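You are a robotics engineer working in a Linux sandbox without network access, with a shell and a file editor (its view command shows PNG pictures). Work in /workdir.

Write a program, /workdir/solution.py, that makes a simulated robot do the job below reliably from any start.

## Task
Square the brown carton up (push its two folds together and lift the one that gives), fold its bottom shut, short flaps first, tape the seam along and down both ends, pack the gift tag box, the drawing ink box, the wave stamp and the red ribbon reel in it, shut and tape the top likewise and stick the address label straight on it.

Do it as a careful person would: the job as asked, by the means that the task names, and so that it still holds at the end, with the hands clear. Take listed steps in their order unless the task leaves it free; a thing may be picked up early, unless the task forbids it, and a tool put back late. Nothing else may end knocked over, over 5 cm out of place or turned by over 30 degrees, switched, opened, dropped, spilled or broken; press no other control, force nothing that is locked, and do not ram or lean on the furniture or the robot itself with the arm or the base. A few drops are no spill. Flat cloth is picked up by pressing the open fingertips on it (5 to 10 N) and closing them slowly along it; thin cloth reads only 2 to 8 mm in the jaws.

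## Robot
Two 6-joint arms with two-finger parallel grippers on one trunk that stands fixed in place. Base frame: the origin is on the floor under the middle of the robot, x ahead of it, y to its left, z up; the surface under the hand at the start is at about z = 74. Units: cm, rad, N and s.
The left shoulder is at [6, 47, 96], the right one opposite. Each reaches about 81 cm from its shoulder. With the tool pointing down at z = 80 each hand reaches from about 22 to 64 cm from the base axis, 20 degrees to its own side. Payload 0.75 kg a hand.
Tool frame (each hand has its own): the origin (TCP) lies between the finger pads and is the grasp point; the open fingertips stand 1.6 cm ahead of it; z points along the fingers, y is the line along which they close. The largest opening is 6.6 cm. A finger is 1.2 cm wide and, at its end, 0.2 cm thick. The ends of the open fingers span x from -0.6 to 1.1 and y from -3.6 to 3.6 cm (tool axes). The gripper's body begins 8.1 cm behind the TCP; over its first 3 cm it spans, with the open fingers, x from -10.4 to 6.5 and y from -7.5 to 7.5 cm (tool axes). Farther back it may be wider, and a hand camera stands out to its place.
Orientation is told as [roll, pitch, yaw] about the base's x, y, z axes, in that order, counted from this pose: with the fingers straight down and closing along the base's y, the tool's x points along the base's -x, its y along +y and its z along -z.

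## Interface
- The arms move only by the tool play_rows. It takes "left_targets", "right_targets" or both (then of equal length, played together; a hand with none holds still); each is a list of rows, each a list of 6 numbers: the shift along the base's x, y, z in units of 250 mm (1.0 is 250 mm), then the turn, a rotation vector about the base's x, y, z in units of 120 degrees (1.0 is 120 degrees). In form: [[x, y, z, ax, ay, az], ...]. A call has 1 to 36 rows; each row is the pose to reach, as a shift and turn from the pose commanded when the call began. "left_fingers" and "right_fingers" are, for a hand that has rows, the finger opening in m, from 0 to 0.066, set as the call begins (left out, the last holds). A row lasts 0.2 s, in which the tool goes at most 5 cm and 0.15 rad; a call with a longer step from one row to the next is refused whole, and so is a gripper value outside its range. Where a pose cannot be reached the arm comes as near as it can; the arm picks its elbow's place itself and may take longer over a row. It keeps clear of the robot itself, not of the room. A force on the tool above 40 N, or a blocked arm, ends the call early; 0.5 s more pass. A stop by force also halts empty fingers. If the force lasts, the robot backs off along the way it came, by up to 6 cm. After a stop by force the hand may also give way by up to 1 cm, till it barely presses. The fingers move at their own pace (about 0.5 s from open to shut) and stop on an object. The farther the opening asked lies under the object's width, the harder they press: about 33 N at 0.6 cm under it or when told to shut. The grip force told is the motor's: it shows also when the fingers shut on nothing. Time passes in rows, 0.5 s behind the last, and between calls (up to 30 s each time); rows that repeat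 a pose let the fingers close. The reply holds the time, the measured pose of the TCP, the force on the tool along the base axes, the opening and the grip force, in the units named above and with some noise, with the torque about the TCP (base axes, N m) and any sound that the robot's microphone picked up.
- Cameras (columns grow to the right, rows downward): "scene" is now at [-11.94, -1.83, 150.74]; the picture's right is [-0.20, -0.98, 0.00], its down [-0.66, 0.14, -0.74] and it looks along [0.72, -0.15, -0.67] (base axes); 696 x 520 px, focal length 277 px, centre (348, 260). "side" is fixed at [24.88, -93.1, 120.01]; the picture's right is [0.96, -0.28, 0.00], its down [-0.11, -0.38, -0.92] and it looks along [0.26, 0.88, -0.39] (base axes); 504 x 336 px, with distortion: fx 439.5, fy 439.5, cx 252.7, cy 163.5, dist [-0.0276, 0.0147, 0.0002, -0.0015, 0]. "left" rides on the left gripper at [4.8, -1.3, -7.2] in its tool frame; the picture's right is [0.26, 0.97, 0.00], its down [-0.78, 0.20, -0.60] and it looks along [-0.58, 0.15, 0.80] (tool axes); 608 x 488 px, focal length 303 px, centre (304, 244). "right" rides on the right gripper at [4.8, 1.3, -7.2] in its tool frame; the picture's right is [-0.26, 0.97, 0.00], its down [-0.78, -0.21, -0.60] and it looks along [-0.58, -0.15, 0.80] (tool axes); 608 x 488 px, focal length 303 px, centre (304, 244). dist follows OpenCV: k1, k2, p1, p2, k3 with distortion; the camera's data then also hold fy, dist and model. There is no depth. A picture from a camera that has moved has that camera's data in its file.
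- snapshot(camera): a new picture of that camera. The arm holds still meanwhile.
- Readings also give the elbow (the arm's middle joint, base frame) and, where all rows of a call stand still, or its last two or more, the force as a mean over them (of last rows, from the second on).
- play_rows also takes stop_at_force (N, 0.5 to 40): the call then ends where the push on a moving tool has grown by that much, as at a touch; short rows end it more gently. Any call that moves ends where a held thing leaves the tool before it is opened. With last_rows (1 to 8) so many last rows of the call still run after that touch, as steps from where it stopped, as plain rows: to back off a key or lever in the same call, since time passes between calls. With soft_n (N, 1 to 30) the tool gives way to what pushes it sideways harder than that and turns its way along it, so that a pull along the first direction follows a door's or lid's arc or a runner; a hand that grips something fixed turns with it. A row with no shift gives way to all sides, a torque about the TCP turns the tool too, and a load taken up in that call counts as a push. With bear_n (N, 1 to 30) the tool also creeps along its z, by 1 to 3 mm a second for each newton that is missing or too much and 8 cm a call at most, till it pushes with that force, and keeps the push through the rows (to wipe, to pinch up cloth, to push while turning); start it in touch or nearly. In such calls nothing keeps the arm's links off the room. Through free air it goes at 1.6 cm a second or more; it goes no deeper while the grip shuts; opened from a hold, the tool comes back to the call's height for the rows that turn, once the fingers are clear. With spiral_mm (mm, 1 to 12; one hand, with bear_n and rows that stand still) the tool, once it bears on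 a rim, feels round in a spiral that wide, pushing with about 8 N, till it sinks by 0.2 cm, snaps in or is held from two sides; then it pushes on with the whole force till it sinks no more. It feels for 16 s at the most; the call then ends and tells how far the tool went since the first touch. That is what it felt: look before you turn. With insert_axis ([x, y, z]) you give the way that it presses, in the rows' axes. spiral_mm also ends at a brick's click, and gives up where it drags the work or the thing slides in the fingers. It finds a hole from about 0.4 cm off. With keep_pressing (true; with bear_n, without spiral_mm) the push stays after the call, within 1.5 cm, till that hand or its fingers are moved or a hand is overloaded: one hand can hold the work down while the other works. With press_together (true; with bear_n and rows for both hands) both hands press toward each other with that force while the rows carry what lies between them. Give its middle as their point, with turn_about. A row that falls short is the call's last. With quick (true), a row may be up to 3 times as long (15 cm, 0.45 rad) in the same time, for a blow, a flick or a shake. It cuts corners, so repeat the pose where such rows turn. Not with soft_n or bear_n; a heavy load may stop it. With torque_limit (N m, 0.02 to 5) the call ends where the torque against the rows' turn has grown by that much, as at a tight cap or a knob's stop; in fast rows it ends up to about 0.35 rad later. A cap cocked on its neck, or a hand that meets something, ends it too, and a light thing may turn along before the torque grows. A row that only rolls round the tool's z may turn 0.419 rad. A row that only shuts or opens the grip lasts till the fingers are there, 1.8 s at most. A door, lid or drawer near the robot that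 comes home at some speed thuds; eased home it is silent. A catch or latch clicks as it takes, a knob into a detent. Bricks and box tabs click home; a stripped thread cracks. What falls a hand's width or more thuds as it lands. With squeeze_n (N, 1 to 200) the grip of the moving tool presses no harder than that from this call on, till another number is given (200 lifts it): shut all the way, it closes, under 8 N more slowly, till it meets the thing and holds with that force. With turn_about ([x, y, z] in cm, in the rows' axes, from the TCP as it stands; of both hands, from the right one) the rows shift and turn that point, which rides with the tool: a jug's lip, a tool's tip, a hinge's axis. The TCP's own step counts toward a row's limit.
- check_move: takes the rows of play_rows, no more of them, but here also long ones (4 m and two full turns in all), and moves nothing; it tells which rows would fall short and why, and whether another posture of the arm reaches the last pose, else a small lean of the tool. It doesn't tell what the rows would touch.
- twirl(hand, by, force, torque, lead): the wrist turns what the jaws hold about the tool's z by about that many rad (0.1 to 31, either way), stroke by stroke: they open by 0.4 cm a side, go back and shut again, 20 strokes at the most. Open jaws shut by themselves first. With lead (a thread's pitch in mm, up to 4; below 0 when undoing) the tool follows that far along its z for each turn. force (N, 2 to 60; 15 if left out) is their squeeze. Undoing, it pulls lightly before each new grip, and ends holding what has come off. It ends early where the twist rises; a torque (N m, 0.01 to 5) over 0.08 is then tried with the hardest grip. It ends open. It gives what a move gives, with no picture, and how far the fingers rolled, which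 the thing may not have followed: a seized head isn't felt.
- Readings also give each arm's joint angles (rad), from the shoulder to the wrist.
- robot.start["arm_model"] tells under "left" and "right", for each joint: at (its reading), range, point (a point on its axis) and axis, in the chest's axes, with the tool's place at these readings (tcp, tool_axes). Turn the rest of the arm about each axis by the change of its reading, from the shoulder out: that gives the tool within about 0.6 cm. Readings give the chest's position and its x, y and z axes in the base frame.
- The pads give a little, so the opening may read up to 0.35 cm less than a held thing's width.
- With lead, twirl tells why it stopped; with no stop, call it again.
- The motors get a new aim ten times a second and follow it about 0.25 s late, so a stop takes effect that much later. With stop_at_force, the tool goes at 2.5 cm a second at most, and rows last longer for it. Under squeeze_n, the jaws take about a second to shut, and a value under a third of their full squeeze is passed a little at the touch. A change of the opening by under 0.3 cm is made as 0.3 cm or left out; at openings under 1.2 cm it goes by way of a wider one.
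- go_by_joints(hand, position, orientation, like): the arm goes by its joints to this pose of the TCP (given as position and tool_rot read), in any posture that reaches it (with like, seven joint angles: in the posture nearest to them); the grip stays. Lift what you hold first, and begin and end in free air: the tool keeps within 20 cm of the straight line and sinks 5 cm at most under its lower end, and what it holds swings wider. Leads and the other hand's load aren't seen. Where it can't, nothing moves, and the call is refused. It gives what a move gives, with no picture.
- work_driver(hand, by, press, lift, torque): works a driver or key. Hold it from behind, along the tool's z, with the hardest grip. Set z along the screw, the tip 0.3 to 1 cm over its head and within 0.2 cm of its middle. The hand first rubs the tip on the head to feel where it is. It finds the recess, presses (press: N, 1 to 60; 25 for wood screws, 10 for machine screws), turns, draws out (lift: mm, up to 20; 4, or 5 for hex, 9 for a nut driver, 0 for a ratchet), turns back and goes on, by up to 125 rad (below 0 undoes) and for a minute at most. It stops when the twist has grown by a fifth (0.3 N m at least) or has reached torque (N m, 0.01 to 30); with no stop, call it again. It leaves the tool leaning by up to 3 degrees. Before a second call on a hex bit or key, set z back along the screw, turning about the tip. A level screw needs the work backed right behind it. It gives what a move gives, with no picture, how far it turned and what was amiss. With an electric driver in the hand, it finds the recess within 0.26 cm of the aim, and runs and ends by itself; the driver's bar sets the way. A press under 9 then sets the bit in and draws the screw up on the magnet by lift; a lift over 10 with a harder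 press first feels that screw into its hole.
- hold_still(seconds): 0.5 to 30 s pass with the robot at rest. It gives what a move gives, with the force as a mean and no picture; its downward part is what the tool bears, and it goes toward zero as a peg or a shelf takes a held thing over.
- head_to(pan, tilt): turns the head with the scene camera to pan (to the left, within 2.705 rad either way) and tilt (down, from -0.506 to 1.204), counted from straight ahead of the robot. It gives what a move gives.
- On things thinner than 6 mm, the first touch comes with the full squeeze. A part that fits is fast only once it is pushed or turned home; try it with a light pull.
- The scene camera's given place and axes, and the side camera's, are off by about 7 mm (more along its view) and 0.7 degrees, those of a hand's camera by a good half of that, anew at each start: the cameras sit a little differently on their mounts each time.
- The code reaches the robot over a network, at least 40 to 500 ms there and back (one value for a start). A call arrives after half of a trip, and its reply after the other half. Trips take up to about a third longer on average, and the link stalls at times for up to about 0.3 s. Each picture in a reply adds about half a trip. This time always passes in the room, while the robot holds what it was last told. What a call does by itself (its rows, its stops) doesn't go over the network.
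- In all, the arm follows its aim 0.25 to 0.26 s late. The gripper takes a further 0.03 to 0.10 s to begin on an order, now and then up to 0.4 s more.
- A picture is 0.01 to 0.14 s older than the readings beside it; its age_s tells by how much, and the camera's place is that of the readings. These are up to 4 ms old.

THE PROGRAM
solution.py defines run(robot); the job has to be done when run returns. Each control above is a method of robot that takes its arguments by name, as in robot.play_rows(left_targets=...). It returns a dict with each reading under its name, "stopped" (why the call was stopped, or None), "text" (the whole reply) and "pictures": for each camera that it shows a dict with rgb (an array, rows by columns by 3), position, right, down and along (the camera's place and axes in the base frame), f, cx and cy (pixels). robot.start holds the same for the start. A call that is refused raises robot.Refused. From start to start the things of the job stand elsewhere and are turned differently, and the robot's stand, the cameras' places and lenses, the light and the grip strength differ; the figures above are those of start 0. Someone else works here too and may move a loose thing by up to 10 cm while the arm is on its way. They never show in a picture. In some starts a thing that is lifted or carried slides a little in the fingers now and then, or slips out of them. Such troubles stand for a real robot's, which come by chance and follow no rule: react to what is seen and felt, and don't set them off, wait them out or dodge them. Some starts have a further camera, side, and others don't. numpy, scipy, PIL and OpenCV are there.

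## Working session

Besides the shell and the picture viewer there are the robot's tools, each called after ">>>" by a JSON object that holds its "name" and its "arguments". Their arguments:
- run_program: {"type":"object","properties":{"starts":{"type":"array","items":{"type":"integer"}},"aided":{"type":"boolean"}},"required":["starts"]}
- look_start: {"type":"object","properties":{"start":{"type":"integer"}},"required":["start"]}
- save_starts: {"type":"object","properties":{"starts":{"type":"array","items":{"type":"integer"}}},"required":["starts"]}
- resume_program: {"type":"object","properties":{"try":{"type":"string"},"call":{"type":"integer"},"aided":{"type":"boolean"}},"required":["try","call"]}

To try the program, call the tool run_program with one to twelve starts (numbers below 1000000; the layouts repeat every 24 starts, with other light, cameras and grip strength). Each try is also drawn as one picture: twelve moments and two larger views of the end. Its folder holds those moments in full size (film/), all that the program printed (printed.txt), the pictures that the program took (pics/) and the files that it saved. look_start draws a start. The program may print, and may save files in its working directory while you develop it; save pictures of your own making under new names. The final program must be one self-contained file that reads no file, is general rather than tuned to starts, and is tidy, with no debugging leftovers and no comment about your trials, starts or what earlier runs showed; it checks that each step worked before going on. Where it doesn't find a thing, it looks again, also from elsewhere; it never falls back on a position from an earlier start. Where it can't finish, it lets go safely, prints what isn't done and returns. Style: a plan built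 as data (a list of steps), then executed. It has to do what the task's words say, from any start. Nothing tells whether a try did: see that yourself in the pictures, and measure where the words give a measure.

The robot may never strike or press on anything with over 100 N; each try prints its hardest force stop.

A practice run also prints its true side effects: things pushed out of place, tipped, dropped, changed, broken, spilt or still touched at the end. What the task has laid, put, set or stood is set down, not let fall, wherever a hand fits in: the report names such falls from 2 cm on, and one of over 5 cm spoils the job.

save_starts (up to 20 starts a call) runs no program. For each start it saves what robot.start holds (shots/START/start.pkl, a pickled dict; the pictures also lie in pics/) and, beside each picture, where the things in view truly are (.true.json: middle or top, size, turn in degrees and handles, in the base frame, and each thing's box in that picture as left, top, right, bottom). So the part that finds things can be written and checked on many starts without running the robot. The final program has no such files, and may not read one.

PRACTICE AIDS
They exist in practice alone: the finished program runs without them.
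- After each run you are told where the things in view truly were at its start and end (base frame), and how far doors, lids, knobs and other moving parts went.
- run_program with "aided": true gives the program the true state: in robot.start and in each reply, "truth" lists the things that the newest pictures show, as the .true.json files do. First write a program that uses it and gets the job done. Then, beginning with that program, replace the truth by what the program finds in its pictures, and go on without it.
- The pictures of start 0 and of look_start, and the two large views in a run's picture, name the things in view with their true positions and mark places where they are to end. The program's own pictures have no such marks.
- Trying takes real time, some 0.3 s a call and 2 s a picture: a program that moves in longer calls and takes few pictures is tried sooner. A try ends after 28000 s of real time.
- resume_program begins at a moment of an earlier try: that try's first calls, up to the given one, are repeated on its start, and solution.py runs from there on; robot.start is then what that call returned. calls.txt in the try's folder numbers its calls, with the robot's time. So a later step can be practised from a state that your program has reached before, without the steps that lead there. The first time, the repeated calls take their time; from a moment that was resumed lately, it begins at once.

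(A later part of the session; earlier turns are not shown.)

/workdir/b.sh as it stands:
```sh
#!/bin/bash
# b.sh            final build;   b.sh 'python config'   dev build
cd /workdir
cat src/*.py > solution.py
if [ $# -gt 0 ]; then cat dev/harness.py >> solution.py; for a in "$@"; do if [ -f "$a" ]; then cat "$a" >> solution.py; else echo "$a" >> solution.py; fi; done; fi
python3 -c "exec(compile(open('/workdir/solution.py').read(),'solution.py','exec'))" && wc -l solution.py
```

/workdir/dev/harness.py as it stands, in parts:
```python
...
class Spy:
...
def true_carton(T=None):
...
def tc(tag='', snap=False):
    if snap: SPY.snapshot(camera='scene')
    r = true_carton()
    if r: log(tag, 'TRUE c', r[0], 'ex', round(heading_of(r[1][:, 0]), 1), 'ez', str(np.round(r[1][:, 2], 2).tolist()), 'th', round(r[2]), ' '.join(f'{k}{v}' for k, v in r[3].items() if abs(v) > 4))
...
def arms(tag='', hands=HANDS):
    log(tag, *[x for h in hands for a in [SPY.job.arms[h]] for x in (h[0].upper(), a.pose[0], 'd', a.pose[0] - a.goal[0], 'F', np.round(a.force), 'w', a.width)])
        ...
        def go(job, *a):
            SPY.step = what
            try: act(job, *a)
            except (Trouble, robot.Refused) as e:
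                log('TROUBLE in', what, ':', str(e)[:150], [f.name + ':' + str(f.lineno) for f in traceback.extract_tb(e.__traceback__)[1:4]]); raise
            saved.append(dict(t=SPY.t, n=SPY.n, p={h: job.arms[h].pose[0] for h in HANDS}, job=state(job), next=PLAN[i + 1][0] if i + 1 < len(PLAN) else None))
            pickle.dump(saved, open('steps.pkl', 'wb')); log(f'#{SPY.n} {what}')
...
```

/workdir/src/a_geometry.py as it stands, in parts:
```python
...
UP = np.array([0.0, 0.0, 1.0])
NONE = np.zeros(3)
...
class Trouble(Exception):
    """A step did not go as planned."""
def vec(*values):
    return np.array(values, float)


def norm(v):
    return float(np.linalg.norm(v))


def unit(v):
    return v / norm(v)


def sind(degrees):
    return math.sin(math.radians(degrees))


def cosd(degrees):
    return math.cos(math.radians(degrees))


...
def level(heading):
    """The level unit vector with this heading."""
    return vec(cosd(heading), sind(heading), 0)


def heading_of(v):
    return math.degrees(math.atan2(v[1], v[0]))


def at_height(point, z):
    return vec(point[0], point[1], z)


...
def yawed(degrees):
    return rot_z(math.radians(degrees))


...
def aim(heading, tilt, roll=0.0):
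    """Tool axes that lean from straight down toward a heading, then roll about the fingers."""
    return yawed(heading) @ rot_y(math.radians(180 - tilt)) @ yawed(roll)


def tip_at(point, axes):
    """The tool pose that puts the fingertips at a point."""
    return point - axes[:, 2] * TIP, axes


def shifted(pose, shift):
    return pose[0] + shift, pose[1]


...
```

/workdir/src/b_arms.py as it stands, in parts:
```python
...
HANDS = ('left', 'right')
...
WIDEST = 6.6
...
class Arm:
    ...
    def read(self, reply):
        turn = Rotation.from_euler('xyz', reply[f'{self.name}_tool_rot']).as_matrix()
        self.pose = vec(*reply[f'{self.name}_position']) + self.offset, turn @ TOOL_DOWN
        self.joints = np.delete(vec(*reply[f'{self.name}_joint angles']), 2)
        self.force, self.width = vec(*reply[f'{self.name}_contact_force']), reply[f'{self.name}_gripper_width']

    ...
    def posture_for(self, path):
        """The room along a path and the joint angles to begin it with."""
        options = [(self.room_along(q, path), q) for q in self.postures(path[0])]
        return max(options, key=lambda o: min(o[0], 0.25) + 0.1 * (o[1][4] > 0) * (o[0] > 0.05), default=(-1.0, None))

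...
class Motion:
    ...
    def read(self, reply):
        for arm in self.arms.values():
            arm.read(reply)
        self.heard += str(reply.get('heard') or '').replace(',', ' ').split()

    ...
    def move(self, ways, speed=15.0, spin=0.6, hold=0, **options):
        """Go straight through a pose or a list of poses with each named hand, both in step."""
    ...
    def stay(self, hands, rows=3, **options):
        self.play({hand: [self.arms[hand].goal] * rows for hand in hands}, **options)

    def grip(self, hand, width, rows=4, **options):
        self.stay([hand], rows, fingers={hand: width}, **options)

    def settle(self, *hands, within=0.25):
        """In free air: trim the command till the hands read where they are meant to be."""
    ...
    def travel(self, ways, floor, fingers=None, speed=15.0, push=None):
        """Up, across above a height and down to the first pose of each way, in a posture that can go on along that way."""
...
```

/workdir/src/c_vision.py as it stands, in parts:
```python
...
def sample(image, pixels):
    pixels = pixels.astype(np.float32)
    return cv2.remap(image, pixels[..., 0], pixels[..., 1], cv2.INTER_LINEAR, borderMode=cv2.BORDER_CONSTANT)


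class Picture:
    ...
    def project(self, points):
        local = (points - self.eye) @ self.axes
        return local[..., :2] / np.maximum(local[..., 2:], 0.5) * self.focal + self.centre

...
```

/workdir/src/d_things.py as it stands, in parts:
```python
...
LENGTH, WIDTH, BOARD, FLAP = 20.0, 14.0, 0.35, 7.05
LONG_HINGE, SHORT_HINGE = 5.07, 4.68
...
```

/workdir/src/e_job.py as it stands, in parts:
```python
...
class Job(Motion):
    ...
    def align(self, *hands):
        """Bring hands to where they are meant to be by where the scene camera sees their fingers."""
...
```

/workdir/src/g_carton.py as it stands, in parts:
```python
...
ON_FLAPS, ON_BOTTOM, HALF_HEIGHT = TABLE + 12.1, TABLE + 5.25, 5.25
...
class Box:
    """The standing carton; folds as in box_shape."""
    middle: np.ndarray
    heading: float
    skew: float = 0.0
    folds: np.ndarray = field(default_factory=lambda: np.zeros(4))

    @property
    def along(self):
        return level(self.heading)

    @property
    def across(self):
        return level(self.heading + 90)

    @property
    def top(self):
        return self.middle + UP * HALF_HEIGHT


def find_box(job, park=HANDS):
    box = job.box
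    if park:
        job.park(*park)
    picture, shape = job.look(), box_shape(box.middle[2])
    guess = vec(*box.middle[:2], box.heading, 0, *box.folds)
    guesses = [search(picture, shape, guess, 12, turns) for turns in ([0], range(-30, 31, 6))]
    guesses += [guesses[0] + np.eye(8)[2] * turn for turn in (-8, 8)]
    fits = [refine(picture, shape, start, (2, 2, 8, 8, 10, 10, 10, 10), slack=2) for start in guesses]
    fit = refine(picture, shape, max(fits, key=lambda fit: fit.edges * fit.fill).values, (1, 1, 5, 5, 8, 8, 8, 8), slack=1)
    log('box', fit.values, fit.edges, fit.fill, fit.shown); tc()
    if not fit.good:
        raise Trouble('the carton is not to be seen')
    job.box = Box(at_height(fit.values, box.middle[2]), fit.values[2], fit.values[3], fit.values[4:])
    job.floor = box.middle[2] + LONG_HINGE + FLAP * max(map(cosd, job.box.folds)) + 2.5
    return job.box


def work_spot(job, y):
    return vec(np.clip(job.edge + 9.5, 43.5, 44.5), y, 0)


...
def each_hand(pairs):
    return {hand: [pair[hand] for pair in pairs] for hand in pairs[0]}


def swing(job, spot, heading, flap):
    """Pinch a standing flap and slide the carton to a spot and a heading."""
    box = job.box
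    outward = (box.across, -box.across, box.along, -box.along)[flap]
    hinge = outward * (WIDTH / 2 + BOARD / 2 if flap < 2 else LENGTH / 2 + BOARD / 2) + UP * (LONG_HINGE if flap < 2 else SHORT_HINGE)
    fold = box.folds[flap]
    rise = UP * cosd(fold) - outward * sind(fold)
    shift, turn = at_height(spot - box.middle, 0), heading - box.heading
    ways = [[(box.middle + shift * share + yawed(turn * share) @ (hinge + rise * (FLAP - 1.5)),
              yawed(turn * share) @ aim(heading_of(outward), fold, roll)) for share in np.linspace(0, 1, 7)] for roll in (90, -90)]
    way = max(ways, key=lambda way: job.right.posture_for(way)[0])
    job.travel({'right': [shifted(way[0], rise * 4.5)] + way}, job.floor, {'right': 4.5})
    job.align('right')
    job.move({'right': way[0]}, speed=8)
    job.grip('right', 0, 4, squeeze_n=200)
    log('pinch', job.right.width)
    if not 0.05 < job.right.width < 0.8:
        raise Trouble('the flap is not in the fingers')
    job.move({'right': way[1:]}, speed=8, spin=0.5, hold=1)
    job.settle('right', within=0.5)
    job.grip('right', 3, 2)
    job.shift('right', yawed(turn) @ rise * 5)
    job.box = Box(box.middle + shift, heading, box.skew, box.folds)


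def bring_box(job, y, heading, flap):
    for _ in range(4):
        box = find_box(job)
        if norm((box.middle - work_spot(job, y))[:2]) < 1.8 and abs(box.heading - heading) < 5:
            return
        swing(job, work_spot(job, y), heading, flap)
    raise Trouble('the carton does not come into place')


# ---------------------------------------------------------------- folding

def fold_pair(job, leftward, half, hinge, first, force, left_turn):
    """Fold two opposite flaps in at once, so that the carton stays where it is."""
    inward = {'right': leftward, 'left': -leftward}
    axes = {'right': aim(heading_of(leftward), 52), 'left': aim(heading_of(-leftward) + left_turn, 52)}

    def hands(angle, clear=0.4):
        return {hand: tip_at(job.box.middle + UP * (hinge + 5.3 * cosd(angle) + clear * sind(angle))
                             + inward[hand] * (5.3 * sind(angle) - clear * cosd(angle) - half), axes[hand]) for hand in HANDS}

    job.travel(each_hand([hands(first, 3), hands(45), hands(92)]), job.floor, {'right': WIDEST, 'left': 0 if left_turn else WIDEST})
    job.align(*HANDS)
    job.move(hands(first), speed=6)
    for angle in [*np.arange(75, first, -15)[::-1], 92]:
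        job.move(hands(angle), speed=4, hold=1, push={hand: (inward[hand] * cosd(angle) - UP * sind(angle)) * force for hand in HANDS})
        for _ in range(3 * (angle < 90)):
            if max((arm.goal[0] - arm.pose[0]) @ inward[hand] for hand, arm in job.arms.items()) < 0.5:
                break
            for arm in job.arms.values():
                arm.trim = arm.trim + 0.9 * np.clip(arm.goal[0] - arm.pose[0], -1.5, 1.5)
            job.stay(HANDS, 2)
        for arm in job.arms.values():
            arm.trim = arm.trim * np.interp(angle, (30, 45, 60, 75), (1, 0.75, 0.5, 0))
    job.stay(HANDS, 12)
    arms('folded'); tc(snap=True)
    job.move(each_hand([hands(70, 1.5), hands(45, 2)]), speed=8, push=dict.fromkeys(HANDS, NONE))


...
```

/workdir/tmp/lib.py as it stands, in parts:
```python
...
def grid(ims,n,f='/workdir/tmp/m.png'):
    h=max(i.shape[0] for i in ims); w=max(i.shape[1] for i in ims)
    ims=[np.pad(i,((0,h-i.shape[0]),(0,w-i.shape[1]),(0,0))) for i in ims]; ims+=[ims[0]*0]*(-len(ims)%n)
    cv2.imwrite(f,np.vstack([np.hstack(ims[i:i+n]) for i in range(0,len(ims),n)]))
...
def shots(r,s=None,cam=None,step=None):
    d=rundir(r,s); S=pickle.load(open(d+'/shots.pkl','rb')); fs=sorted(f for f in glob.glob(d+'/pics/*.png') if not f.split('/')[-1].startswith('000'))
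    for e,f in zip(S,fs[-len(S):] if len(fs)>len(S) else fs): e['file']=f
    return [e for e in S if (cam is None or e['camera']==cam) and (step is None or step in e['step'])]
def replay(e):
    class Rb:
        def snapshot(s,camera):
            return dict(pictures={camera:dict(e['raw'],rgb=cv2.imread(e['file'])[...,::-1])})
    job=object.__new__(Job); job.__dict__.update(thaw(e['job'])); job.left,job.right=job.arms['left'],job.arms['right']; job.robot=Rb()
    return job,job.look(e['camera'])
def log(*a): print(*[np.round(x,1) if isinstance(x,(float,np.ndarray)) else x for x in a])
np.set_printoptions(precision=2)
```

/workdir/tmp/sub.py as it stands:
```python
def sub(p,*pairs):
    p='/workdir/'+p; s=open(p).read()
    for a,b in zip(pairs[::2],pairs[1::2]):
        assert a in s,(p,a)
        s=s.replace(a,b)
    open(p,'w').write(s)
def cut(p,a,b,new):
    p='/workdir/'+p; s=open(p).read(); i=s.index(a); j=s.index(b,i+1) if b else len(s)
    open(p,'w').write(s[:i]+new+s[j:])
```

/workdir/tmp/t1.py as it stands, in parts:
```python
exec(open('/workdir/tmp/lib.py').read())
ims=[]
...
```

>>> {"name": "resume_program", "arguments": {"try": "runs/067_start16", "call": 293, "aided": true}}

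```text
start 16: the program ran to its end; ended at 673 s after 225 calls; force stops 0; side effects: none; picture: runs/072_start16/film.png
truly, at the start (base frame, cm): brown carton middle [44.0, -8.9, 74.2], turned -96.0 degrees; gift tag box middle [31.6, 12.9, 75.5], turned 161.0 degrees; brown carton inside top [39.6, -8.4, 81.3], turned -96.0 degrees; drawing ink box middle [32.4, 22.5, 76.7], turned 101.0 degrees; wave stamp middle [42.7, 10.4, 75.3], turned 177.0 degrees; red ribbon reel middle [43.6, 17.3, 75.2], turned -77.0 degrees; address label middle [53.5, 11.9, 81.5], turned -104.0 degrees; brown carton left bottom flap middle [36.1, -5.0, 74.8], turned to 0.0 degrees (shut 90.0, open 0.0); brown carton front bottom flap middle [35.4, -7.9, 74.2], turned to 0.0 degrees (shut 90.0, open 0.0); brown carton back bottom flap middle [33.9, -21.8, 75.1], turned to 0.0 degrees (shut 90.0, open 0.0); brown carton left wall middle [44.3, -5.9, 74.8], turned to 2.0 degrees (shut 90.0, open 0.0); brown carton back wall middle [42.5, -22.8, 75.1], turned to 178.0 degrees (shut 90.0, open 0.0); brown carton left top flap middle [52.5, -6.8, 74.8], turned to 0.0 degrees (shut 90.0, open 0.0); brown carton front top flap middle [52.6, -9.8, 74.2], turned to 0.0 degrees (shut 90.0, open 0.0); brown carton back top flap middle [51.1, -23.7, 75.1], turned to 0.0 degrees (shut 90.0, open 0.0); label feeder middle [56.1, 11.3, 77.7], turned -104.0 degrees
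truly, at the end (base frame, cm): brown carton middle [41.6, -15.7, 86.1], turned -28.0 degrees; gift tag box middle [42.4, -76.4, 75.5], turned -40.0 degrees; brown carton inside top [44.9, -9.3, 90.6], turned -28.0 degrees; drawing ink box middle [30.0, -76.6, 76.7], turned -51.0 degrees; wave stamp middle [41.9, -87.7, 75.3], turned -49.0 degrees; red ribbon reel middle [29.9, -88.5, 75.2], turned 162.0 degrees; address label middle [53.5, 11.9, 81.5], turned -104.0 degrees; brown carton front bottom flap middle [41.6, -15.6, 94.8], turned to 1.4 degrees (shut 90.0, open 0.0); brown carton back bottom flap middle [48.6, -3.2, 94.8], turned to 1.3 degrees (shut 90.0, open 0.0); brown carton left bottom flap middle [39.2, -6.4, 91.2], turned to 83.5 degrees (shut 90.0, open 0.0); brown carton right bottom flap middle [52.1, -13.0, 93.5], turned to 40.5 degrees (shut 90.0, open 0.0); brown carton back wall middle [48.6, -3.1, 86.1], turned to 91.6 degrees (shut 90.0, open 0.0); brown carton left wall middle [36.1, -4.6, 86.1], turned to 88.4 degrees (shut 90.0, open 0.0); brown carton right wall middle [54.1, -14.1, 86.1], turned to 88.4 degrees (shut 90.0, open 0.0); brown carton front top flap middle [41.6, -15.6, 77.5], turned to 1.1 degrees (shut 90.0, open 0.0); brown carton back top flap middle [48.6, -3.1, 77.5], turned to 0.3 degrees (shut 90.0, open 0.0)
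truly, parts that move: brown carton left bottom flap turns from 90 (shut) to 0 (open) degrees: 0 at the start, 0 to 148.7 on the way, 83.5 at the end; brown carton front bottom flap turns from 90 (shut) to 0 (open) degrees: 0 at the start, -2.9 to 6.8 on the way, 1.4 at the end; brown carton back bottom flap turns from 90 (shut) to 0 (open) degrees: 0 at the start, -0.8 to 2.9 on the way, 1.3 at the end; brown carton left wall turns from 90 (shut) to 0 (open) degrees: 2 at the start, 2 to 135 on the way, 88.4 at the end; brown carton back wall turns from 90 (shut) to 0 (open) degrees: 178 at the start, 45 to 178 on the way, 91.6 at the end; brown carton left top flap turns from 90 (shut) to 0 (open) degrees: 0 at the start, 0 to 0 on the way, 0 at the end; brown carton front top flap turns from 90 (shut) to 0 (open) degrees: 0 at the start, -0.5 to 1.3 on the way, 1.1 at the end; brown carton back top flap turns from 90 (shut) to 0 (open) degrees: 0 at the start, -0.4 to 2.8 on the way, 0.3 at the end
resumed 067 square the carton up
654 TROUBLE in fold the long bottom flaps : stopped in row 2 (left hand): the arm was blocked (hand on something outside); the commanded pose is now the measured one ['fold_long_flaps:1639', 'fold_pair:1598', 'stay:336']
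669 TROUBLE in fold the long bottom flaps : stopped in row 2 (left hand): the arm was blocked (hand on something outside); the commanded pose is now the measured one ['fold_long_flaps:1639', 'fold_pair:1598', 'stay:336']
Not done: fold the long bottom flaps
pictures 31 last step: fold the long bottom flaps 518
```

```bash
cd /workdir; cat $(ls -d runs/* | tail -1)/log.txt | grep -v " align " | cut -c1-200
```

```text
370 tube [41.6 -15.1 18.8 1.8 74.] 1.0 0.9 1.0
370 TRUE c [45.6 -21.7 74.7] ex -71.7 ez [0.95, 0.31, 0.0] th 2 
380 fingers left [-0.3 0.1 0.] 96 100 86
380 fingers right [0.1 -0.4 0.] 77 100 86
389 felt left 1.4 -0.43 right 0.5 -0.03
409 tube [42.8 -18.6 17.8 24.6 74.] 1.0 0.9 0.9
409 TRUE c [46.6 -24.5 77.3] ex -72.1 ez [0.95, 0.31, 0.0] th 25 
411 fingers right [0.5 -0.2 0.] 74 100 63
420 25 L [39.5 -7.4 75.2] d [0.1 0.3 -0.] F [-3. 8. -0.] w 0.0 R [49.3 -38.9 81.] d [-0. -0. 0.4] F [6. -8. 0.] w 3.2
422 38 L [39.7 -7.3 75.2] d [0.2 0.4 -0.1] F [-6. 9. 2.] w 0.0 R [48.9 -37.2 83.7] d [0.2 -0.1 0.2] F [7. -5. 0.] w 3.2
424 52 L [39.7 -7.3 75.2] d [0.3 0.3 -0.1] F [-6. 12. 4.] w 0.0 R [48.4 -35.9 85.7] d [0.3 -0.8 -0.1] F [5. -6. -1.] w 3.3
425 65 L [39.7 -7.3 75.1] d [0.3 0.3 -0.1] F [-4. 8. 1.] w 0.0 R [47.8 -34.3 87.4] d [0.4 -1.1 -0.2] F [7. -8. 1.] w 3.5
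426 79 L [39.7 -7.3 75.] d [0.2 0.3 -0.2] F [-4. 7. 1.] w 0.0 R [46.8 -31.3 88.2] d [0.1 -0.6 -0.3] F [7. -5. 2.] w 3.9
428 92 L [39.7 -7.4 75.1] d [0.3 0.3 -0.2] F [-4. 8. 1.] w 0.0 R [45.8 -28.5 88.6] d [0. -0.6 -0.2] F [7. -4. 2.] w 3.1
428 tube [43.1 -18.6 16.8 94. 74.] 0.9 0.9 0.8
428 TRUE c [44.7 -18. 81.4] ex -73.2 ez [0.96, 0.29, 0.0] th 94 
430 bear R [45.8 -28.5 88.6] d [0. -0.6 -0.2] F [3. -5. 7.] w 3.1
431 bear R [46. -28.4 88.5] d [0.2 -0.5 -0.3] F [-3. -8. 19.] w 3.1
433 left off L [35.4 5.9 87.2] d [0.2 0.2 -0.1] F [3. -4. -2.] w 0.0 R [45.4 -27.1 88.3] d [-0.4 0.8 -0.5] F [1. 0. 12.] w 3.1
433 TRUE c [44.4 -17.1 81.2] ex -73.3 ez [0.96, 0.29, 0.0] th 101 
435 STOP stopped in row 3 (right hand): the held thing left the tool; the commanded pose 
436 101 R [44.4 -25.6 88.1] d [-0.8 0.4 -0.6] F [3. 2. -0.] w 2.9
437 111 R [44. -24.1 87.7] d [-0.5 -0.2 -0.5] F [6. 1. 1.] w 2.9
438 120 R [43.3 -22.4 87.1] d [-0.6 -0.3 -0.2] F [-2. -2. 2.] w 2.9
440 130 R [42.7 -20.5 85.8] d [-0.6 -0.1 -0.3] F [-4. -2. 2.] w 2.9
441 139 R [42.8 -19.2 85.] d [-0.1 -0.2 0.3] F [-6. -4. 10.] w 2.9
444 over R [42.8 -19.1 85.] d [-0.1 -0.1 0.3] F [-4. -4. 10.] w 2.9
444 TRUE c [42.9 -12.1 79.3] ex -73.5 ez [0.96, 0.28, -0.0] th 135 
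457 tube [42.1 -15.5 17. 88.7 74.] 0.9 0.9 1.0
457 TRUE c [43.9 -15.5 81.4] ex -73.5 ez [0.96, 0.28, 0.0] th 89 
457 #359 square the carton up
468 fingers left [0.6 0.6 0.] 91 97 73
468 fingers right [0.5 -1.6 0.] 70 100 56
473 squeezed L [39. -3.7 83.8] d [0.4 0.4 0.3] F [-4. 11. 4.] w 0.0 R [46.4 -28.4 83.5] d [0.7 -1.1 0.4] F [4. -10. -2.] w 6.6
473 TRUE c [44.2 -15.1 81.4] ex -74.6 ez [0.96, 0.27, -0.0] th 86 
490 box [41.2 -12.7 -74.2 -1.3 -5.7 2. -1.6 -0.5] 0.9 0.9 1.0
490 TRUE c [43. -12.6 86.1] ex -74.3 ez [0.0, 0.0, -1.0] th 91 
490 #377 stand it on its top flaps
490 box [41.3 -12.7 -74.3 -1.3 -5.7 3.8 -1.5 -0.5] 0.9 0.9 1.0
490 TRUE c [43. -12.6 86.1] ex -74.3 ez [0.0, 0.0, -1.0] th 91 
495 fingers right [-0.8 -0.3 0.] 77 83 83
500 pinch 0.3
509 box [41.7 -14.4 -67. -0. -5.5 5.7 -2.2 0.6] 0.9 0.9 1.0
509 TRUE c [43.3 -14.3 86.1] ex -67.1 ez [-0.0, 0.0, -1.0] th 90 
515 fingers right [-0.8 -0.3 0.] 68 88 85
519 pinch 0.3
527 box [41.8 -14.6 -67.1 -0.3 -5.2 6.4 -2.3 0.7] 0.9 0.9 1.0
527 TRUE c [43.4 -14.5 86.1] ex -67.2 ez [-0.0, 0.0, -1.0] th 90 
527 #405 turn its ends to the hands
536 fingers left [0.1 0.6 0.] 89 100 68
536 fingers right [0.1 -0.5 0.] 77 97 63
553 folded L [40. -9.2 93.2] d [0.6 -0.2 1.2] F [-2. 4. 10.] w 6.6 R [44.8 -21. 93.2] d [0.6 -0.7 1.3] F [2. -5. 19.] w 6.6
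553 TRUE c [43.8 -14.6 86.1] ex -66.6 ez [0.0, 0.0, -1.0] th 87 lb84 rb74
560 box [41.8 -14.4 -66.2 3. -6. 3.5 51.9 52.] 0.9 0.9 1.0
560 TRUE c [43.4 -14.4 86.1] ex -66.5 ez [-0.0, 0.0, -1.0] th 87 lb47 rb41
570 crease R [46.7 -22.8 88.9] d [0.3 -0.4 0.1] F [0. -1. 4.] w 4.4
570 TRUE c [43.3 -15.3 86.8] ex -68.4 ez [-0.02, 0.06, -1.0] th 86 lb47 rb45
577 fingers right [-0.9 -0.5 0.] 79 94 83
586 STOP stopped in row 7 (right hand): the held thing left the tool; the commanded pose 
588 crease R [39. -5.4 89.3] d [-0. 0.2 0.4] F [1. 2. 1.] w 2.3
588 TRUE c [43.1 -14.1 86.1] ex -65.7 ez [-0.0, 0.0, -1.0] th 88 lb149 rb40
595 box [41.1 -13.3 -65.9 2.3 -6.9 4.1 90.2 90.] 0.9 0.9 1.0
595 TRUE c [42.9 -13.3 86.1] ex -65.8 ez [0.0, 0.0, -1.0] th 88 lb84 rb40
595 #458 fold the short bottom flaps
595 box [41.1 -13.3 -65.9 2.3 -6.9 4.2 90.4 90.] 0.9 0.9 1.0
595 TRUE c [42.9 -13.3 86.1] ex -65.8 ez [0.0, 0.0, -1.0] th 88 lb84 rb40
604 pinch 0.3
615 box [41.7 -9.8 -27. 1.8 -3.5 3.1 90.1 90.] 0.8 0.9 1.0
615 TRUE c [43.2 -9.8 86.1] ex -26.7 ez [-0.0, 0.0, -1.0] th 87 lb84 rb40
623 fingers right [0.5 -0.8 0.] 58 60 71
626 pinch 0.3
637 box [42.7 -9.7 -26.7 1.4 -3.2 3. 89.7 90.] 0.8 0.9 0.9
637 TRUE c [44.2 -9.7 86.1] ex -26.3 ez [-0.0, 0.0, -1.0] th 88 lb84
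637 #486 turn its sides to the hands
645 fingers left [0.4 0.4 0.] 90 100 78
645 fingers right [-0.2 0. 0.] 93 98 61
654 STOP stopped in row 2 (left hand): the arm was blocked (hand on something outside); t
654 TROUBLE in fold the long bottom flaps : stopped in row 2 (left hand): the arm was blocked (hand on something outside); the commanded pose is now the measured one ['fold_long_flaps:1639', 'fold_pai
661 fingers left [0.5 0.5 0.] 92 98 80
661 fingers right [-0.2 0.1 0.] 93 98 64
669 STOP stopped in row 2 (left hand): the arm was blocked (hand on something outside); t
669 TROUBLE in fold the long bottom flaps : stopped in row 2 (left hand): the arm was blocked (hand on something outside); the commanded pose is now the measured one ['fold_long_flaps:1639', 'fold_pai
```

```bash
cd /workdir; cat > tmp/s.py <<'E'
import sys
exec(open('/workdir/tmp/lib.py').read())
# s.py run start t0 t1 cols size radius [cams]
r,s,t0,t1,cols,size,rad=sys.argv[1],None if sys.argv[2]=='-' else int(sys.argv[2]),*map(int,sys.argv[3:8])
ims=[]
for e in shots(r,s):
    if not t0<=round(e['t'])<=t1 or (len(sys.argv)>8 and e['camera'] not in sys.argv[8]): continue
    job,pic=replay(e); raw=cv2.imread(e['file'])
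    if e['camera']=='scene':
        c=job.box.middle+UP*4 if job.box else vec(45,-15,80)
        m=pic.project(c); r_=rad*pic.focal/norm(c-pic.eye); lo=m-r_; sc=size/2/r_
        o=cv2.warpAffine(raw,np.float32([[sc,0,-lo[0]*sc],[0,sc,-lo[1]*sc]]),(size,size),flags=cv2.INTER_CUBIC if sc>1 else cv2.INTER_AREA)
    else: o=cv2.resize(cv2.rotate(raw,cv2.ROTATE_180),(size,size*488//608),interpolation=cv2.INTER_AREA)
    o=(255*(o/255.)**.7).astype(np.uint8); cv2.putText(o,str(round(e['t'])),(2,12),0,.45,(0,255,255),1); ims.append(o)
grid(ims,cols); print(len(ims))
E
python3 tmp/s.py 72 16 536 661 4 300 22; grep -E "crease|fold_pair" runs/072_start16/trace.txt | cut -c1-190
```

```text
15
406 532 fold_short_flaps>fold_pair>travel L [36.1 -1.1 101.7] d[0 -0 -0.4] F[-2 4 1] w6.59 R [47.5 -28.1 101.7] d[-0.2 -0 0.1] F[-5 -1 -1] w6.59
407 533 fold_pair>travel>move L [36.1 -1.1 96.9] d[0 -0 -0.5] F[0 -0 2] w6.59 R [47.5 -28.1 96.9] d[-0 0.1 0.3] F[1 0 2] w6.59
412 537 fold_pair>align>move L [36.1 -1.1 96.9] d[0.1 -0.1 0.9] F[-2 3 -0] w6.59 R [47.5 -28.1 96.9] d[-0 -0 -0.2] F[1 -0 1] w6.59
415 540 fold_short_flaps>fold_pair>move L [37.1 -3.5 97 ] d[0.1 0.2 -0.1] F[-3 6 -1] w6.59 R [46.5 -25.7 97 ] d[0.1 -0.3 -0.4] F[6 -0 -1] w6.59
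416 541 fold_short_flaps>fold_pair>move L [37.2 -3.7 97.1] d[0.3 0.1 0.1] F[-5 6 0] w6.59 R [46.4 -25.5 97.1] d[0 -0.2 -0.4] F[7 -1 -1] w6.59
417 542 fold_short_flaps>fold_pair>move L [37.7 -5 97 ] d[0.4 0.2 0.1] F[-4 8 1] w6.59 R [45.9 -24.2 97 ] d[0.4 -0.7 -0.3] F[8 -1 -0] w6.59
418 543 fold_short_flaps>fold_pair>stay L [37.7 -5 97 ] d[0 0 0.2] F[-2 5 2] w6.59 R [45.9 -24.2 97 ] d[0.1 -0 0 ] F[7 -1 1] w6.59
419 544 fold_short_flaps>fold_pair>move L [38.2 -6.2 96.6] d[-0 0.1 -0.1] F[-5 9 1] w6.59 R [45.3 -23 96.6] d[0 -0.2 -0.1] F[9 -1 0] w6.59
420 545 fold_short_flaps>fold_pair>move L [38.7 -7.2 95.8] d[-0 0.1 -0.1] F[-5 9 2] w6.59 R [44.9 -21.9 95.8] d[0.3 -0.6 0.1] F[6 -3 1] w6.59
421 547 fold_short_flaps>fold_pair>stay L [38.7 -7.2 95.8] d[0 0 -0.1] F[-5 9 1] w6.59 R [44.9 -21.9 95.8] d[0.2 -0.1 -0 ] F[6 -4 1] w6.59
422 548 fold_short_flaps>fold_pair>move L [39 -8.1 94.8] d[-0 0 -0.1] F[-4 6 4] w6.59 R [44.5 -21.1 94.8] d[0.3 -0.4 0.3] F[4 -4 4] w6.59
423 549 fold_short_flaps>fold_pair>move L [39.3 -8.7 93.5] d[0 0 0] F[-5 8 6] w6.59 R [44.3 -20.5 93.5] d[0.1 -0.4 0.1] F[2 -3 5] w6.59
424 550 fold_short_flaps>fold_pair>move L [39.4 -8.9 92 ] d[0.6 -0.2 1.3] F[-2 4 11] w6.59 R [44.2 -20.2 92 ] d[0.6 -0.7 1.3] F[2 -6 18] w6.59
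425 553 fold_short_flaps>fold_pair>stay L [39.4 -8.9 92 ] d[0.6 -0.2 1.2] F[-2 4 10] w6.59 R [44.2 -20.2 92 ] d[0.6 -0.7 1.3] F[2 -5 19] w6.59
427 555 fold_short_flaps>fold_pair>move L [38.2 -6.2 96.9] d[-0 0 -1.1] F[4 -5 -1] w6.59 R [45.3 -23 96.9] d[0.2 0.1 -0.1] F[1 0 -2] w6.59
431 562 fold_short_flaps>crease>travel R [46.2 -21.9 102.3] d[-0.2 0.2 0.1] F[-4 -3 -2] w5.5
432 563 crease>travel>move R [46.2 -21.9 97.4] d[0 0.1 0.2] F[-0 0 3] w5.5
434 566 fold_short_flaps>crease>move R [46.2 -21.9 88.9] d[-0 0 0.1] F[0 1 4] w5.5
435 567 fold_short_flaps>crease>move R [46.1 -21.8 88.9] d[0.2 -0.3 0.1] F[-2 -3 6] w4.67
436 570 fold_short_flaps>crease>move R [46.4 -22.5 88.9] d[0.3 -0.4 0.1] F[0 -1 4] w4.45
438 571 fold_short_flaps>crease>move R [46.2 -21.9 88.9] d[0.1 -0.3 -0 ] F[-3 -3 2] w5.54
439 572 fold_short_flaps>crease>move R [46.2 -21.9 97.4] d[0 -0.3 -0.4] F[0 0 -2] w5.54
441 575 fold_short_flaps>crease>travel R [39.2 -6.1 102.3] d[-0.1 0.3 0.3] F[-4 -6 -2] w5.54
442 576 crease>travel>move R [39.2 -6.1 97.4] d[-0 0.2 -0.6] F[5 6 1] w5.54
445 578 crease>align>move R [39.2 -6.1 97.4] d[-0 -0.2 0.8] F[-4 -6 -1] w5.54
449 583 fold_short_flaps>crease>move R [39.2 -6.1 88.9] d[-0.1 0.2 0.8] F[1 1 6] w5.54
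450 584 fold_short_flaps>crease>move R [39.3 -6.3 88.9] d[-0 0.1 0.5] F[-1 -2 3] w3.97
451 586 fold_short_flaps>crease>move R [39 -5.4 89.3] d[0 0 0] F[-3 -2 0] w2.3
452 588 fold_short_flaps>crease>move R [39 -5.6 88.9] d[-0 0.2 0.4] F[1 2 1] w2.3
454 589 fold_short_flaps>crease>move R [39.2 -6.1 88.9] d[0.2 0.1 0.4] F[4 7 0] w5.5
455 590 fold_short_flaps>crease>move R [39.2 -6.1 97.4] d[0.3 0.1 1.2] F[-1 -0 -2] w5.5
487 641 fold_long_flaps>fold_pair>travel L [47.5 0.9 101.7] d[-0 -0.1 -0.3] F[-6 4 -1] w0.0 R [37.4 -20.2 101.7] d[0.2 0.1 1.1] F[1 -0 2] w6.59
488 642 fold_pair>travel>move L [47.5 0.9 97.3] d[-0.1 0 -0.4] F[2 -0 2] w0.0 R [37.4 -20.2 97.3] d[0.2 0.1 1 ] F[0 -0 1] w6.59
493 646 fold_pair>align>move L [47.5 0.9 97.3] d[0.1 0 -0.4] F[6 -4 0] w0.0 R [37.4 -20.2 97.3] d[-0.2 0 -0.3] F[-4 -3 -0] w6.59
496 649 fold_long_flaps>fold_pair>move L [46.3 -1.4 97.4] d[-0.2 0.2 0.9] F[-4 4 -1] w0.0 R [38.6 -17.9 97.4] d[0.1 0.2 0.4] F[-3 -2 0] w6.59
497 650 fold_long_flaps>fold_pair>move L [46.2 -1.7 97.5] d[-0.2 0 1.1] F[-1 7 1] w0.0 R [38.7 -17.6 97.5] d[0.2 0.2 0.6] F[-5 -6 0] w6.59
498 651 fold_long_flaps>fold_pair>move L [45.5 -2.9 97.4] d[1.7 1.5 1.2] F[-2 14 1] w0.0 R [39.4 -16.4 97.4] d[0.7 -0.6 0.2] F[-8 -12 1] w6.59
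499 652 fold_long_flaps>fold_pair>stay L [45.5 -2.9 97.4] d[2.3 1.3 1.1] F[5 13 12] w0.0 R [39.4 -16.4 97.4] d[0.5 -0.3 0 ] F[-3 -10 1] w6.59
500 654 fold_long_flaps>fold_pair>stay L [48.2 -1.8 98.6] d[0 0 0] F[2 -0 1] w0.0 R [39.5 -16.8 97 ] d[0 0 0] F[-1 -1 0] w6.59
504 658 fold_long_flaps>fold_pair>travel L [47.5 0.9 101.7] d[0.3 -0.3 1.1] F[7 -6 0] w0.0 R [37.4 -20.2 101.7] d[0.1 0.3 0.9] F[4 3 1] w6.59
505 659 fold_pair>travel>move L [47.5 0.9 97.3] d[-0 -0.2 1.6] F[0 -0 3] w0.0 R [37.4 -20.2 97.3] d[0 0.1 0.8] F[-1 -1 2] w6.59
509 662 fold_pair>align>move L [47.5 0.9 97.3] d[0 -0 -0.2] F[3 -2 1] w0.0 R [37.4 -20.2 97.3] d[-0.1 -0.1 -0.3] F[-4 -1 -0] w6.59
511 665 fold_long_flaps>fold_pair>move L [46.3 -1.4 97.4] d[0.1 -0 0.1] F[-5 5 -1] w0.0 R [38.6 -17.9 97.4] d[0.2 0 0.3] F[-3 -3 0] w6.59
512 666 fold_long_flaps>fold_pair>move L [46.2 -1.7 97.5] d[0.2 -0 0.2] F[-3 8 0] w0.0 R [38.7 -17.6 97.5] d[0.4 0.1 0.4] F[-6 -5 1] w6.59
513 667 fold_long_flaps>fold_pair>move L [45.5 -2.9 97.4] d[1.8 1.5 0 ] F[-0 13 1] w0.0 R [39.4 -16.4 97.4] d[0.8 -0.8 0.1] F[-6 -12 1] w6.59
514 668 fold_long_flaps>fold_pair>stay L [45.5 -2.9 97.4] d[2.5 1.5 0.1] F[5 12 3] w0.0 R [39.4 -16.4 97.4] d[0.6 -0.2 -0 ] F[-3 -11 2] w6.59
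515 669 fold_long_flaps>fold_pair>stay L [48.3 -1.5 97.5] d[0 0 0] F[2 -0 1] w0.0 R [39.3 -16.6 97.1] d[0 0 0] F[-0 -1 1] w6.59
```

View /workdir/tmp/m.png

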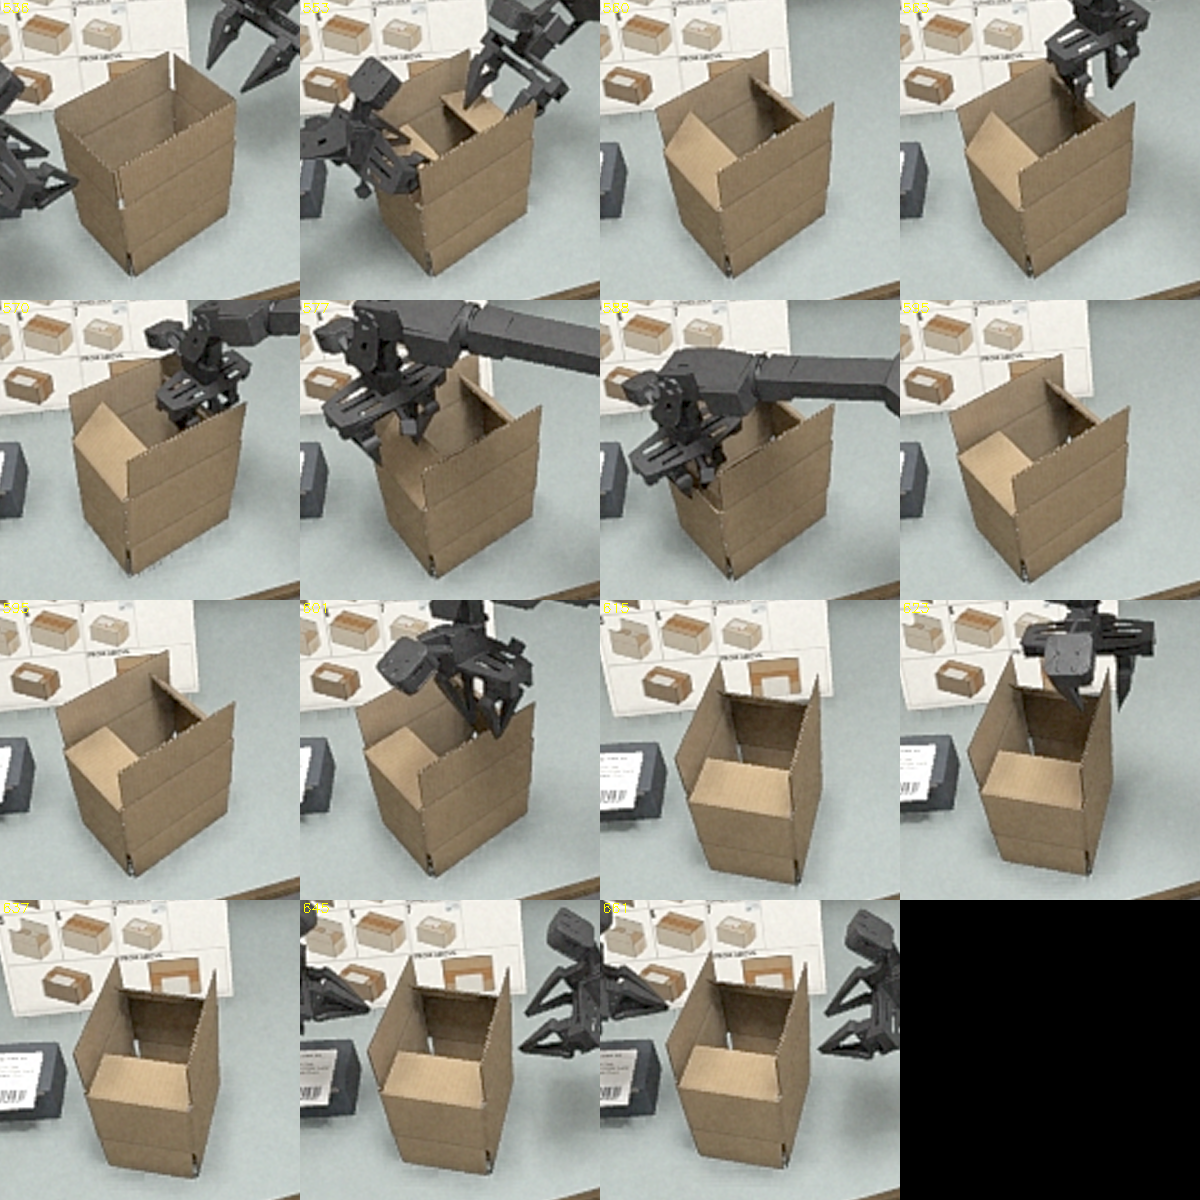

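```bash
cd /workdir; cat > tmp/e.py <<'E'
exec(open('tmp/sub.py').read())
sub('src/g_carton.py','''    @property
    def top(self):
        return self.middle + UP * HALF_HEIGHT
''','''    @property
    def top(self):
        return self.middle + UP * HALF_HEIGHT

    def hinge(self, flap):
        """The middle of an upper flap's hinge, the way out of the carton there, and the hinge from end to end."""
        sign, across = (1, -1)[flap % 2], level(self.heading + 90 - self.skew)
        if flap < 2:
            return self.middle + across * sign * (WIDTH + BOARD) / 2 + UP * LONG_HINGE, self.across * sign, self.along * LENGTH
        return self.middle + self.along * sign * (LENGTH + BOARD) / 2 + UP * SHORT_HINGE, np.cross(across, UP) * sign, across * WIDTH
''',
'''def work_spot(''','''def flap_angle(picture, box, flap):
    """How far a flap is folded in, by where the picture shows its free edge."""
    hinge, outward, span = box.hinge(flap)
    angles, contrasts = np.arange(15, 121, 3), []
    for angle in angles:
        edge = picture.project(hinge + (UP * cosd(angle) - outward * sind(angle)) * FLAP + np.outer(np.linspace(-0.45, 0.45, 20), span))
        normal = unit(edge[-1] - edge[0])[::-1] * (1.2, -1.2)
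        steps = np.diff(np.log(sample(picture.light, np.array([edge - normal, edge + normal])) + 0.05), axis=0)[0]
        contrasts.append(max(np.percentile(steps, 60), np.percentile(-steps, 60)))
    return angles, np.array(contrasts)


def work_spot(''')
E
python3 tmp/e.py; cat > tmp/a.py <<'E'
exec(open('tmp/lib.py').read())
S=shots(72,16,'scene')
for e,n in zip(S,S[1:]+S[-1:]):
    if round(e['t']) not in (560,595,615,637): continue
    job,pic=replay(e); job.park=lambda *a:0; box=find_box(job)
    print(round(e['t']),true_carton(e['truth'])[3])
    for flap in (2,3):
        a,c=flap_angle(pic,box,flap); print(flap,a[c.argmax()],(c*100).round().astype(int))
E
sed -i 's/^def log(\*a): print/def tc(*a,**k): pass\ndef log(*a): print/' tmp/lib.py; python3 tmp/a.py
```

```text
box [ 41.8 -14.4 -66.2   3.   -6.    3.5  51.9  52. ] 0.9 0.9 1.0
560 {'fb': -2, 'ft': 0, 'lb': 47, 'lt': 0, 'rb': 41}
2 42 [  1   1   2   2   2  14  10  36  91 102  41   4   7   5  14  19  23  18  18  20  16  13   6   4   4   4   3   3   3   3   2   4   2   4   2   2]
3 54 [ 2  2  2  2  2  3  3  1  7 21 35 46 50 52 51 48 49 47 50 51 51 51 45 34 21  8  1  2  2  1  1  1  2  2  1  0]
box [ 41.1 -13.3 -65.9   2.3  -6.9   4.1  90.2  90. ] 0.9 0.9 1.0
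595 {'bb': -1, 'fb': -2, 'lb': 84, 'lt': 0, 'rb': 40}
2 39 [  2   3   6   6   7   5   9  41 107 101  26  12  17  16  19  18  22  17  19  17  11   8   6   5   5   6   5   2   3   2   4   4   3   3   2   3]
3 57 [ 1  1  2  1  1  2  2  3  4 16 31 43 50 52 54 50 51 52 52 53 53 52 45 34 20  7  1  1  1  1  1  1  1  1  1  0]
box [ 41.1 -13.3 -65.9   2.3  -6.9   4.2  90.4  90. ] 0.9 0.9 1.0
595 {'bb': -1, 'fb': -2, 'lb': 84, 'lt': 0, 'rb': 40}
2 39 [  2   3   6   4   5   7  10  40 104  98  27  19  16  12  15  26  24  20  20  14  12   9   6   4   4   5   5   4   3   2   2   2   1   2   2   1]
3 72 [ 1  1  1  1  1  2  3  2  4 18 32 44 50 52 53 50 51 53 52 54 52 52 46 34 20  7  1  2  1  1  1  1  2  1  1  1]
box [ 41.7  -9.8 -27.    1.8  -3.5   3.1  90.1  90. ] 0.8 0.9 1.0
615 {'bb': -1, 'fb': 1, 'lb': 84, 'lt': 0, 'rb': 40}
2 39 [  3   1   2   1   1   1   7  59 112  74  34  27   6   9   7   6   5   5   7   7   5   8   8   5   5   4   5   6   8  14  19  23  23  19  17  12]
3 78 [17 51 74 75 56 36 21 11  5  2  2  2  1  2  3  6  9 22 38 59 74 78 60 30  6  2  2  2  1  1  1  1  0  0  1  1]
box [ 42.7  -9.7 -26.7   1.4  -3.2   3.   89.7  90. ] 0.8 0.9 0.9
637 {'bb': -1, 'bt': 1, 'fb': 1, 'lb': 84, 'lt': 0}
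2 39 [  2   8   2   1   3   2   4  57 120  76  31  36   9   7   9   7   8   6   3   2   3   8  12  13   9   8   8   7   6   7  13  17  18  18  17  14]
3 75 [31 60 73 67 44 25 14  7  3  2  2  2  3  3  3  5 11 20 33 55 74 74 60 29  5  2  1  1  1  1  1  1  1  1  1  0]
```

```bash
cd /workdir; cat > tmp/e.py <<'E'
exec(open('tmp/sub.py').read())
cut('src/g_carton.py','def flap_angle','def work_spot','')
cut('src/g_carton.py','    def hinge(self','def find_box','''    def hinge(self, flap):
        """The middle of an upper flap's hinge and the way out of the carton there."""
        sign, across = (1, -1)[flap % 2], level(self.heading + 90 - self.skew)
        if flap < 2:
            return self.middle + across * sign * (WIDTH + BOARD) / 2 + UP * LONG_HINGE, self.across * sign
        return self.middle + self.along * sign * (LENGTH + BOARD) / 2 + UP * SHORT_HINGE, np.cross(across, UP) * sign


''')
cut('src/g_carton.py','def swing','# ---------------------------------------------------------------- folding','''def swing(job, spot, heading, flap):
    """Pinch a standing flap and slide the carton to a spot and a heading."""
    box = job.box
    (hinge, outward), fold = box.hinge(flap), box.folds[flap]
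    rise = UP * cosd(fold) - outward * sind(fold)
    shift, turn = at_height(spot - box.middle, 0), heading - box.heading
    ways = [[(box.middle + shift * share + yawed(turn * share) @ (hinge - box.middle + rise * (FLAP - 2)),
              yawed(turn * share) @ aim(heading_of(outward), fold, roll)) for share in np.linspace(0, 1, 7)] for roll in (90, -90)]
    way = max(ways, key=lambda way: job.right.posture_for(way)[0])
    job.travel({'right': [shifted(way[0], rise * 5)] + way}, job.floor, {'right': 4.5})
    job.align('right')
    job.move({'right': way[0]}, speed=8)
    job.grip('right', 0, 4, squeeze_n=200)
    log('pinch', job.right.width)
    if not 0.05 < job.right.width < 0.8:
        raise Trouble('the flap is not in the fingers')
    job.move({'right': way[1:]}, speed=8, spin=0.5, hold=1)
    job.settle('right', within=0.5)
    job.grip('right', 3, 2)
    job.shift('right', yawed(turn) @ rise * 5)
    job.box = Box(box.middle + shift, heading, box.skew, box.folds)


def bring_box(job, y, heading, flap):
    for slack in (1.5, 2.7, 3.2, 3.5):
        box = find_box(job)
        if norm((box.middle - work_spot(job, y))[:2]) < slack and abs(box.heading - heading) < 2.5 * slack:
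            return
        swing(job, work_spot(job, y), heading, flap)
    raise Trouble('the carton does not come into place')


''')
cut('src/g_carton.py','def fold_pair','','''def fold_pair(job, flaps, tilt, left_turn, force):
    """Fold two opposite flaps in at once, so that the carton stays where it is."""
    hinges = dict(zip(HANDS, map(job.box.hinge, flaps)))
    first = min(0, *job.box.folds[list(flaps)])

    def hands(angle, clear=0.4):
        radius = np.interp(angle, (60, 95), (5.3, 4.7))
        return {hand: tip_at(hinge + UP * (radius * cosd(angle) + clear * sind(angle)) - outward * (radius * sind(angle) - clear * cosd(angle)),
                             aim(heading_of(-outward) + left_turn * (hand == 'left'), tilt)) for hand, (hinge, outward) in hinges.items()}

    job.travel(each_hand([hands(first, 3), hands(45), hands(98)]), job.floor, {'right': WIDEST, 'left': 0 if left_turn else WIDEST})
    job.align(*HANDS)
    job.move(hands(first), speed=6)
    for angle in [*np.arange(75, first, -15)[::-1], 98]:
        job.move(hands(angle), speed=4, hold=1,
                 push={hand: -(outward * cosd(angle) + UP * sind(angle)) * force for hand, (_, outward) in hinges.items()})
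        for _ in range(3 * (angle < 90)):
            lags = [(arm.pose[0] - arm.goal[0]) @ hinges[hand][1] for hand, arm in job.arms.items()]
            if max(lags) < 0.5:
                break
            if sum(lags) > 3:
                job.move(hands(first, 3), speed=6, push=dict.fromkeys(HANDS, NONE))
                raise Trouble('the flaps do not give')
            for arm in job.arms.values():
                arm.trim = arm.trim + 0.9 * np.clip(arm.goal[0] - arm.pose[0], -1.5, 1.5)
            job.stay(HANDS, 2)
        for arm in job.arms.values():
            arm.trim = arm.trim * np.interp(angle, (30, 45, 60, 75), (1, 0.75, 0.5, 0))
    job.stay(HANDS, 12)
    arms('folded'); tc(snap=True)
    job.move(each_hand([hands(70, 1.5), hands(45, 2)]), speed=8, push=dict.fromkeys(HANDS, NONE))
    job.box.folds[list(flaps)] = 50


def crease(job, flap):
    """Straddle an end wall and pinch its half-folded flap far down, so that it springs back to level; False if it did not go."""
    box = job.box
    hinge, outward = box.hinge(flap)

    def pose(width, height):
        return tip_at(hinge + box.across * 1.2 - outward * (width / 2 - max(0.3, width - 3.2)) + UP * height, aim(box.heading + 90, 8))

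    job.travel({'right': [pose(4.5, 8), pose(4.5, -3.5)]}, job.floor, {'right': 4.5})
    job.align('right')
    job.move({'right': [pose(4.5, 4), pose(4.5, -3.5)]}, speed=6)
    for width, rows in ((3.4, 2), (2.1, 10)):
        job.move({'right': pose(width, -3.5)}, fingers={'right': width}, hold=rows, squeeze_n=14)
    arms('crease', ['right']); tc(snap=True)
    creased = job.right.width < 2.7 and job.right.pose[0][2] - job.right.goal[0][2] < 1.2
    job.move({'right': pose(4.5, -3.5)}, fingers={'right': 4.5}, hold=1)
    job.move({'right': pose(4.5, 6)}, speed=10)
    return creased


def crease_short_flaps(job):
    for flap in (2, 3):
        for _ in range(3):
            find_box(job)
            if crease(job, flap):
                job.box.folds[flap] = 88
                break
        else:
            raise Trouble('a short flap does not go down')


def fold_short_flaps(job):
    box = job.box
    if box.heading > 0:
        box.heading, box.folds = box.heading - 180, box.folds[[1, 0, 3, 2]]
    fold_pair(job, (3, 2), 58, 0, 2)
    crease_short_flaps(job)


def fold_long_flaps(job):
    fold_pair(job, (0, 1), 52, 25, 5)
    if min(find_box(job).folds[:2]) < 35:
        raise Trouble('a long flap still stands')
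''')
E
python3 tmp/e.py; python3 tmp/t.py 2>&1 | tail -30; ./b.sh "STOP='tape the bottom'"
```

```text
Traceback (most recent call last):
  File "/workdir/tmp/t.py", line 29, in <module>
    p[1](job,*p[2:])
    ~~~~^^^^^^^^^^^^
  File "/workdir/src/g_carton.py", line 206, in square_carton
    lift_fold(job)
    ~~~~~~~~~^^^^^
  File "/workdir/src/g_carton.py", line 115, in lift_fold
    if wall_angle(job) < 10:
       ~~~~~~~~~~^^^^^
  File "/workdir/src/g_carton.py", line 78, in wall_angle
    fits = [locate(picture, tube_shape, vec(*job.tube[:3], angle, TABLE), reach, turns, (2, 2, 5, 12, 0)) for angle in (2, 18, 34, 55, 76, 94)]
            ~~~~~~^^^^^^^^^^^^^^^^^^^^^^^^^^^^^^^^^^^^^^^^^^^^^^^^^^^^^^^^^^^^^^^^^^^^^^^^^^^^^^^^^^^^^^^
  File "/workdir/src/c_vision.py", line 261, in locate
    rough = search(picture, shape, guess, reach, turns)
  File "/workdir/src/c_vision.py", line 110, in search
    radius = np.linalg.norm(picture.onto(picture.project(corners), z)[:, :2] - guess[:2], axis=1).max() * 1.15 + 2
                            ^^^^^^^^^^^^
AttributeError: 'NoneType' object has no attribute 'onto'
2111 solution.py
```

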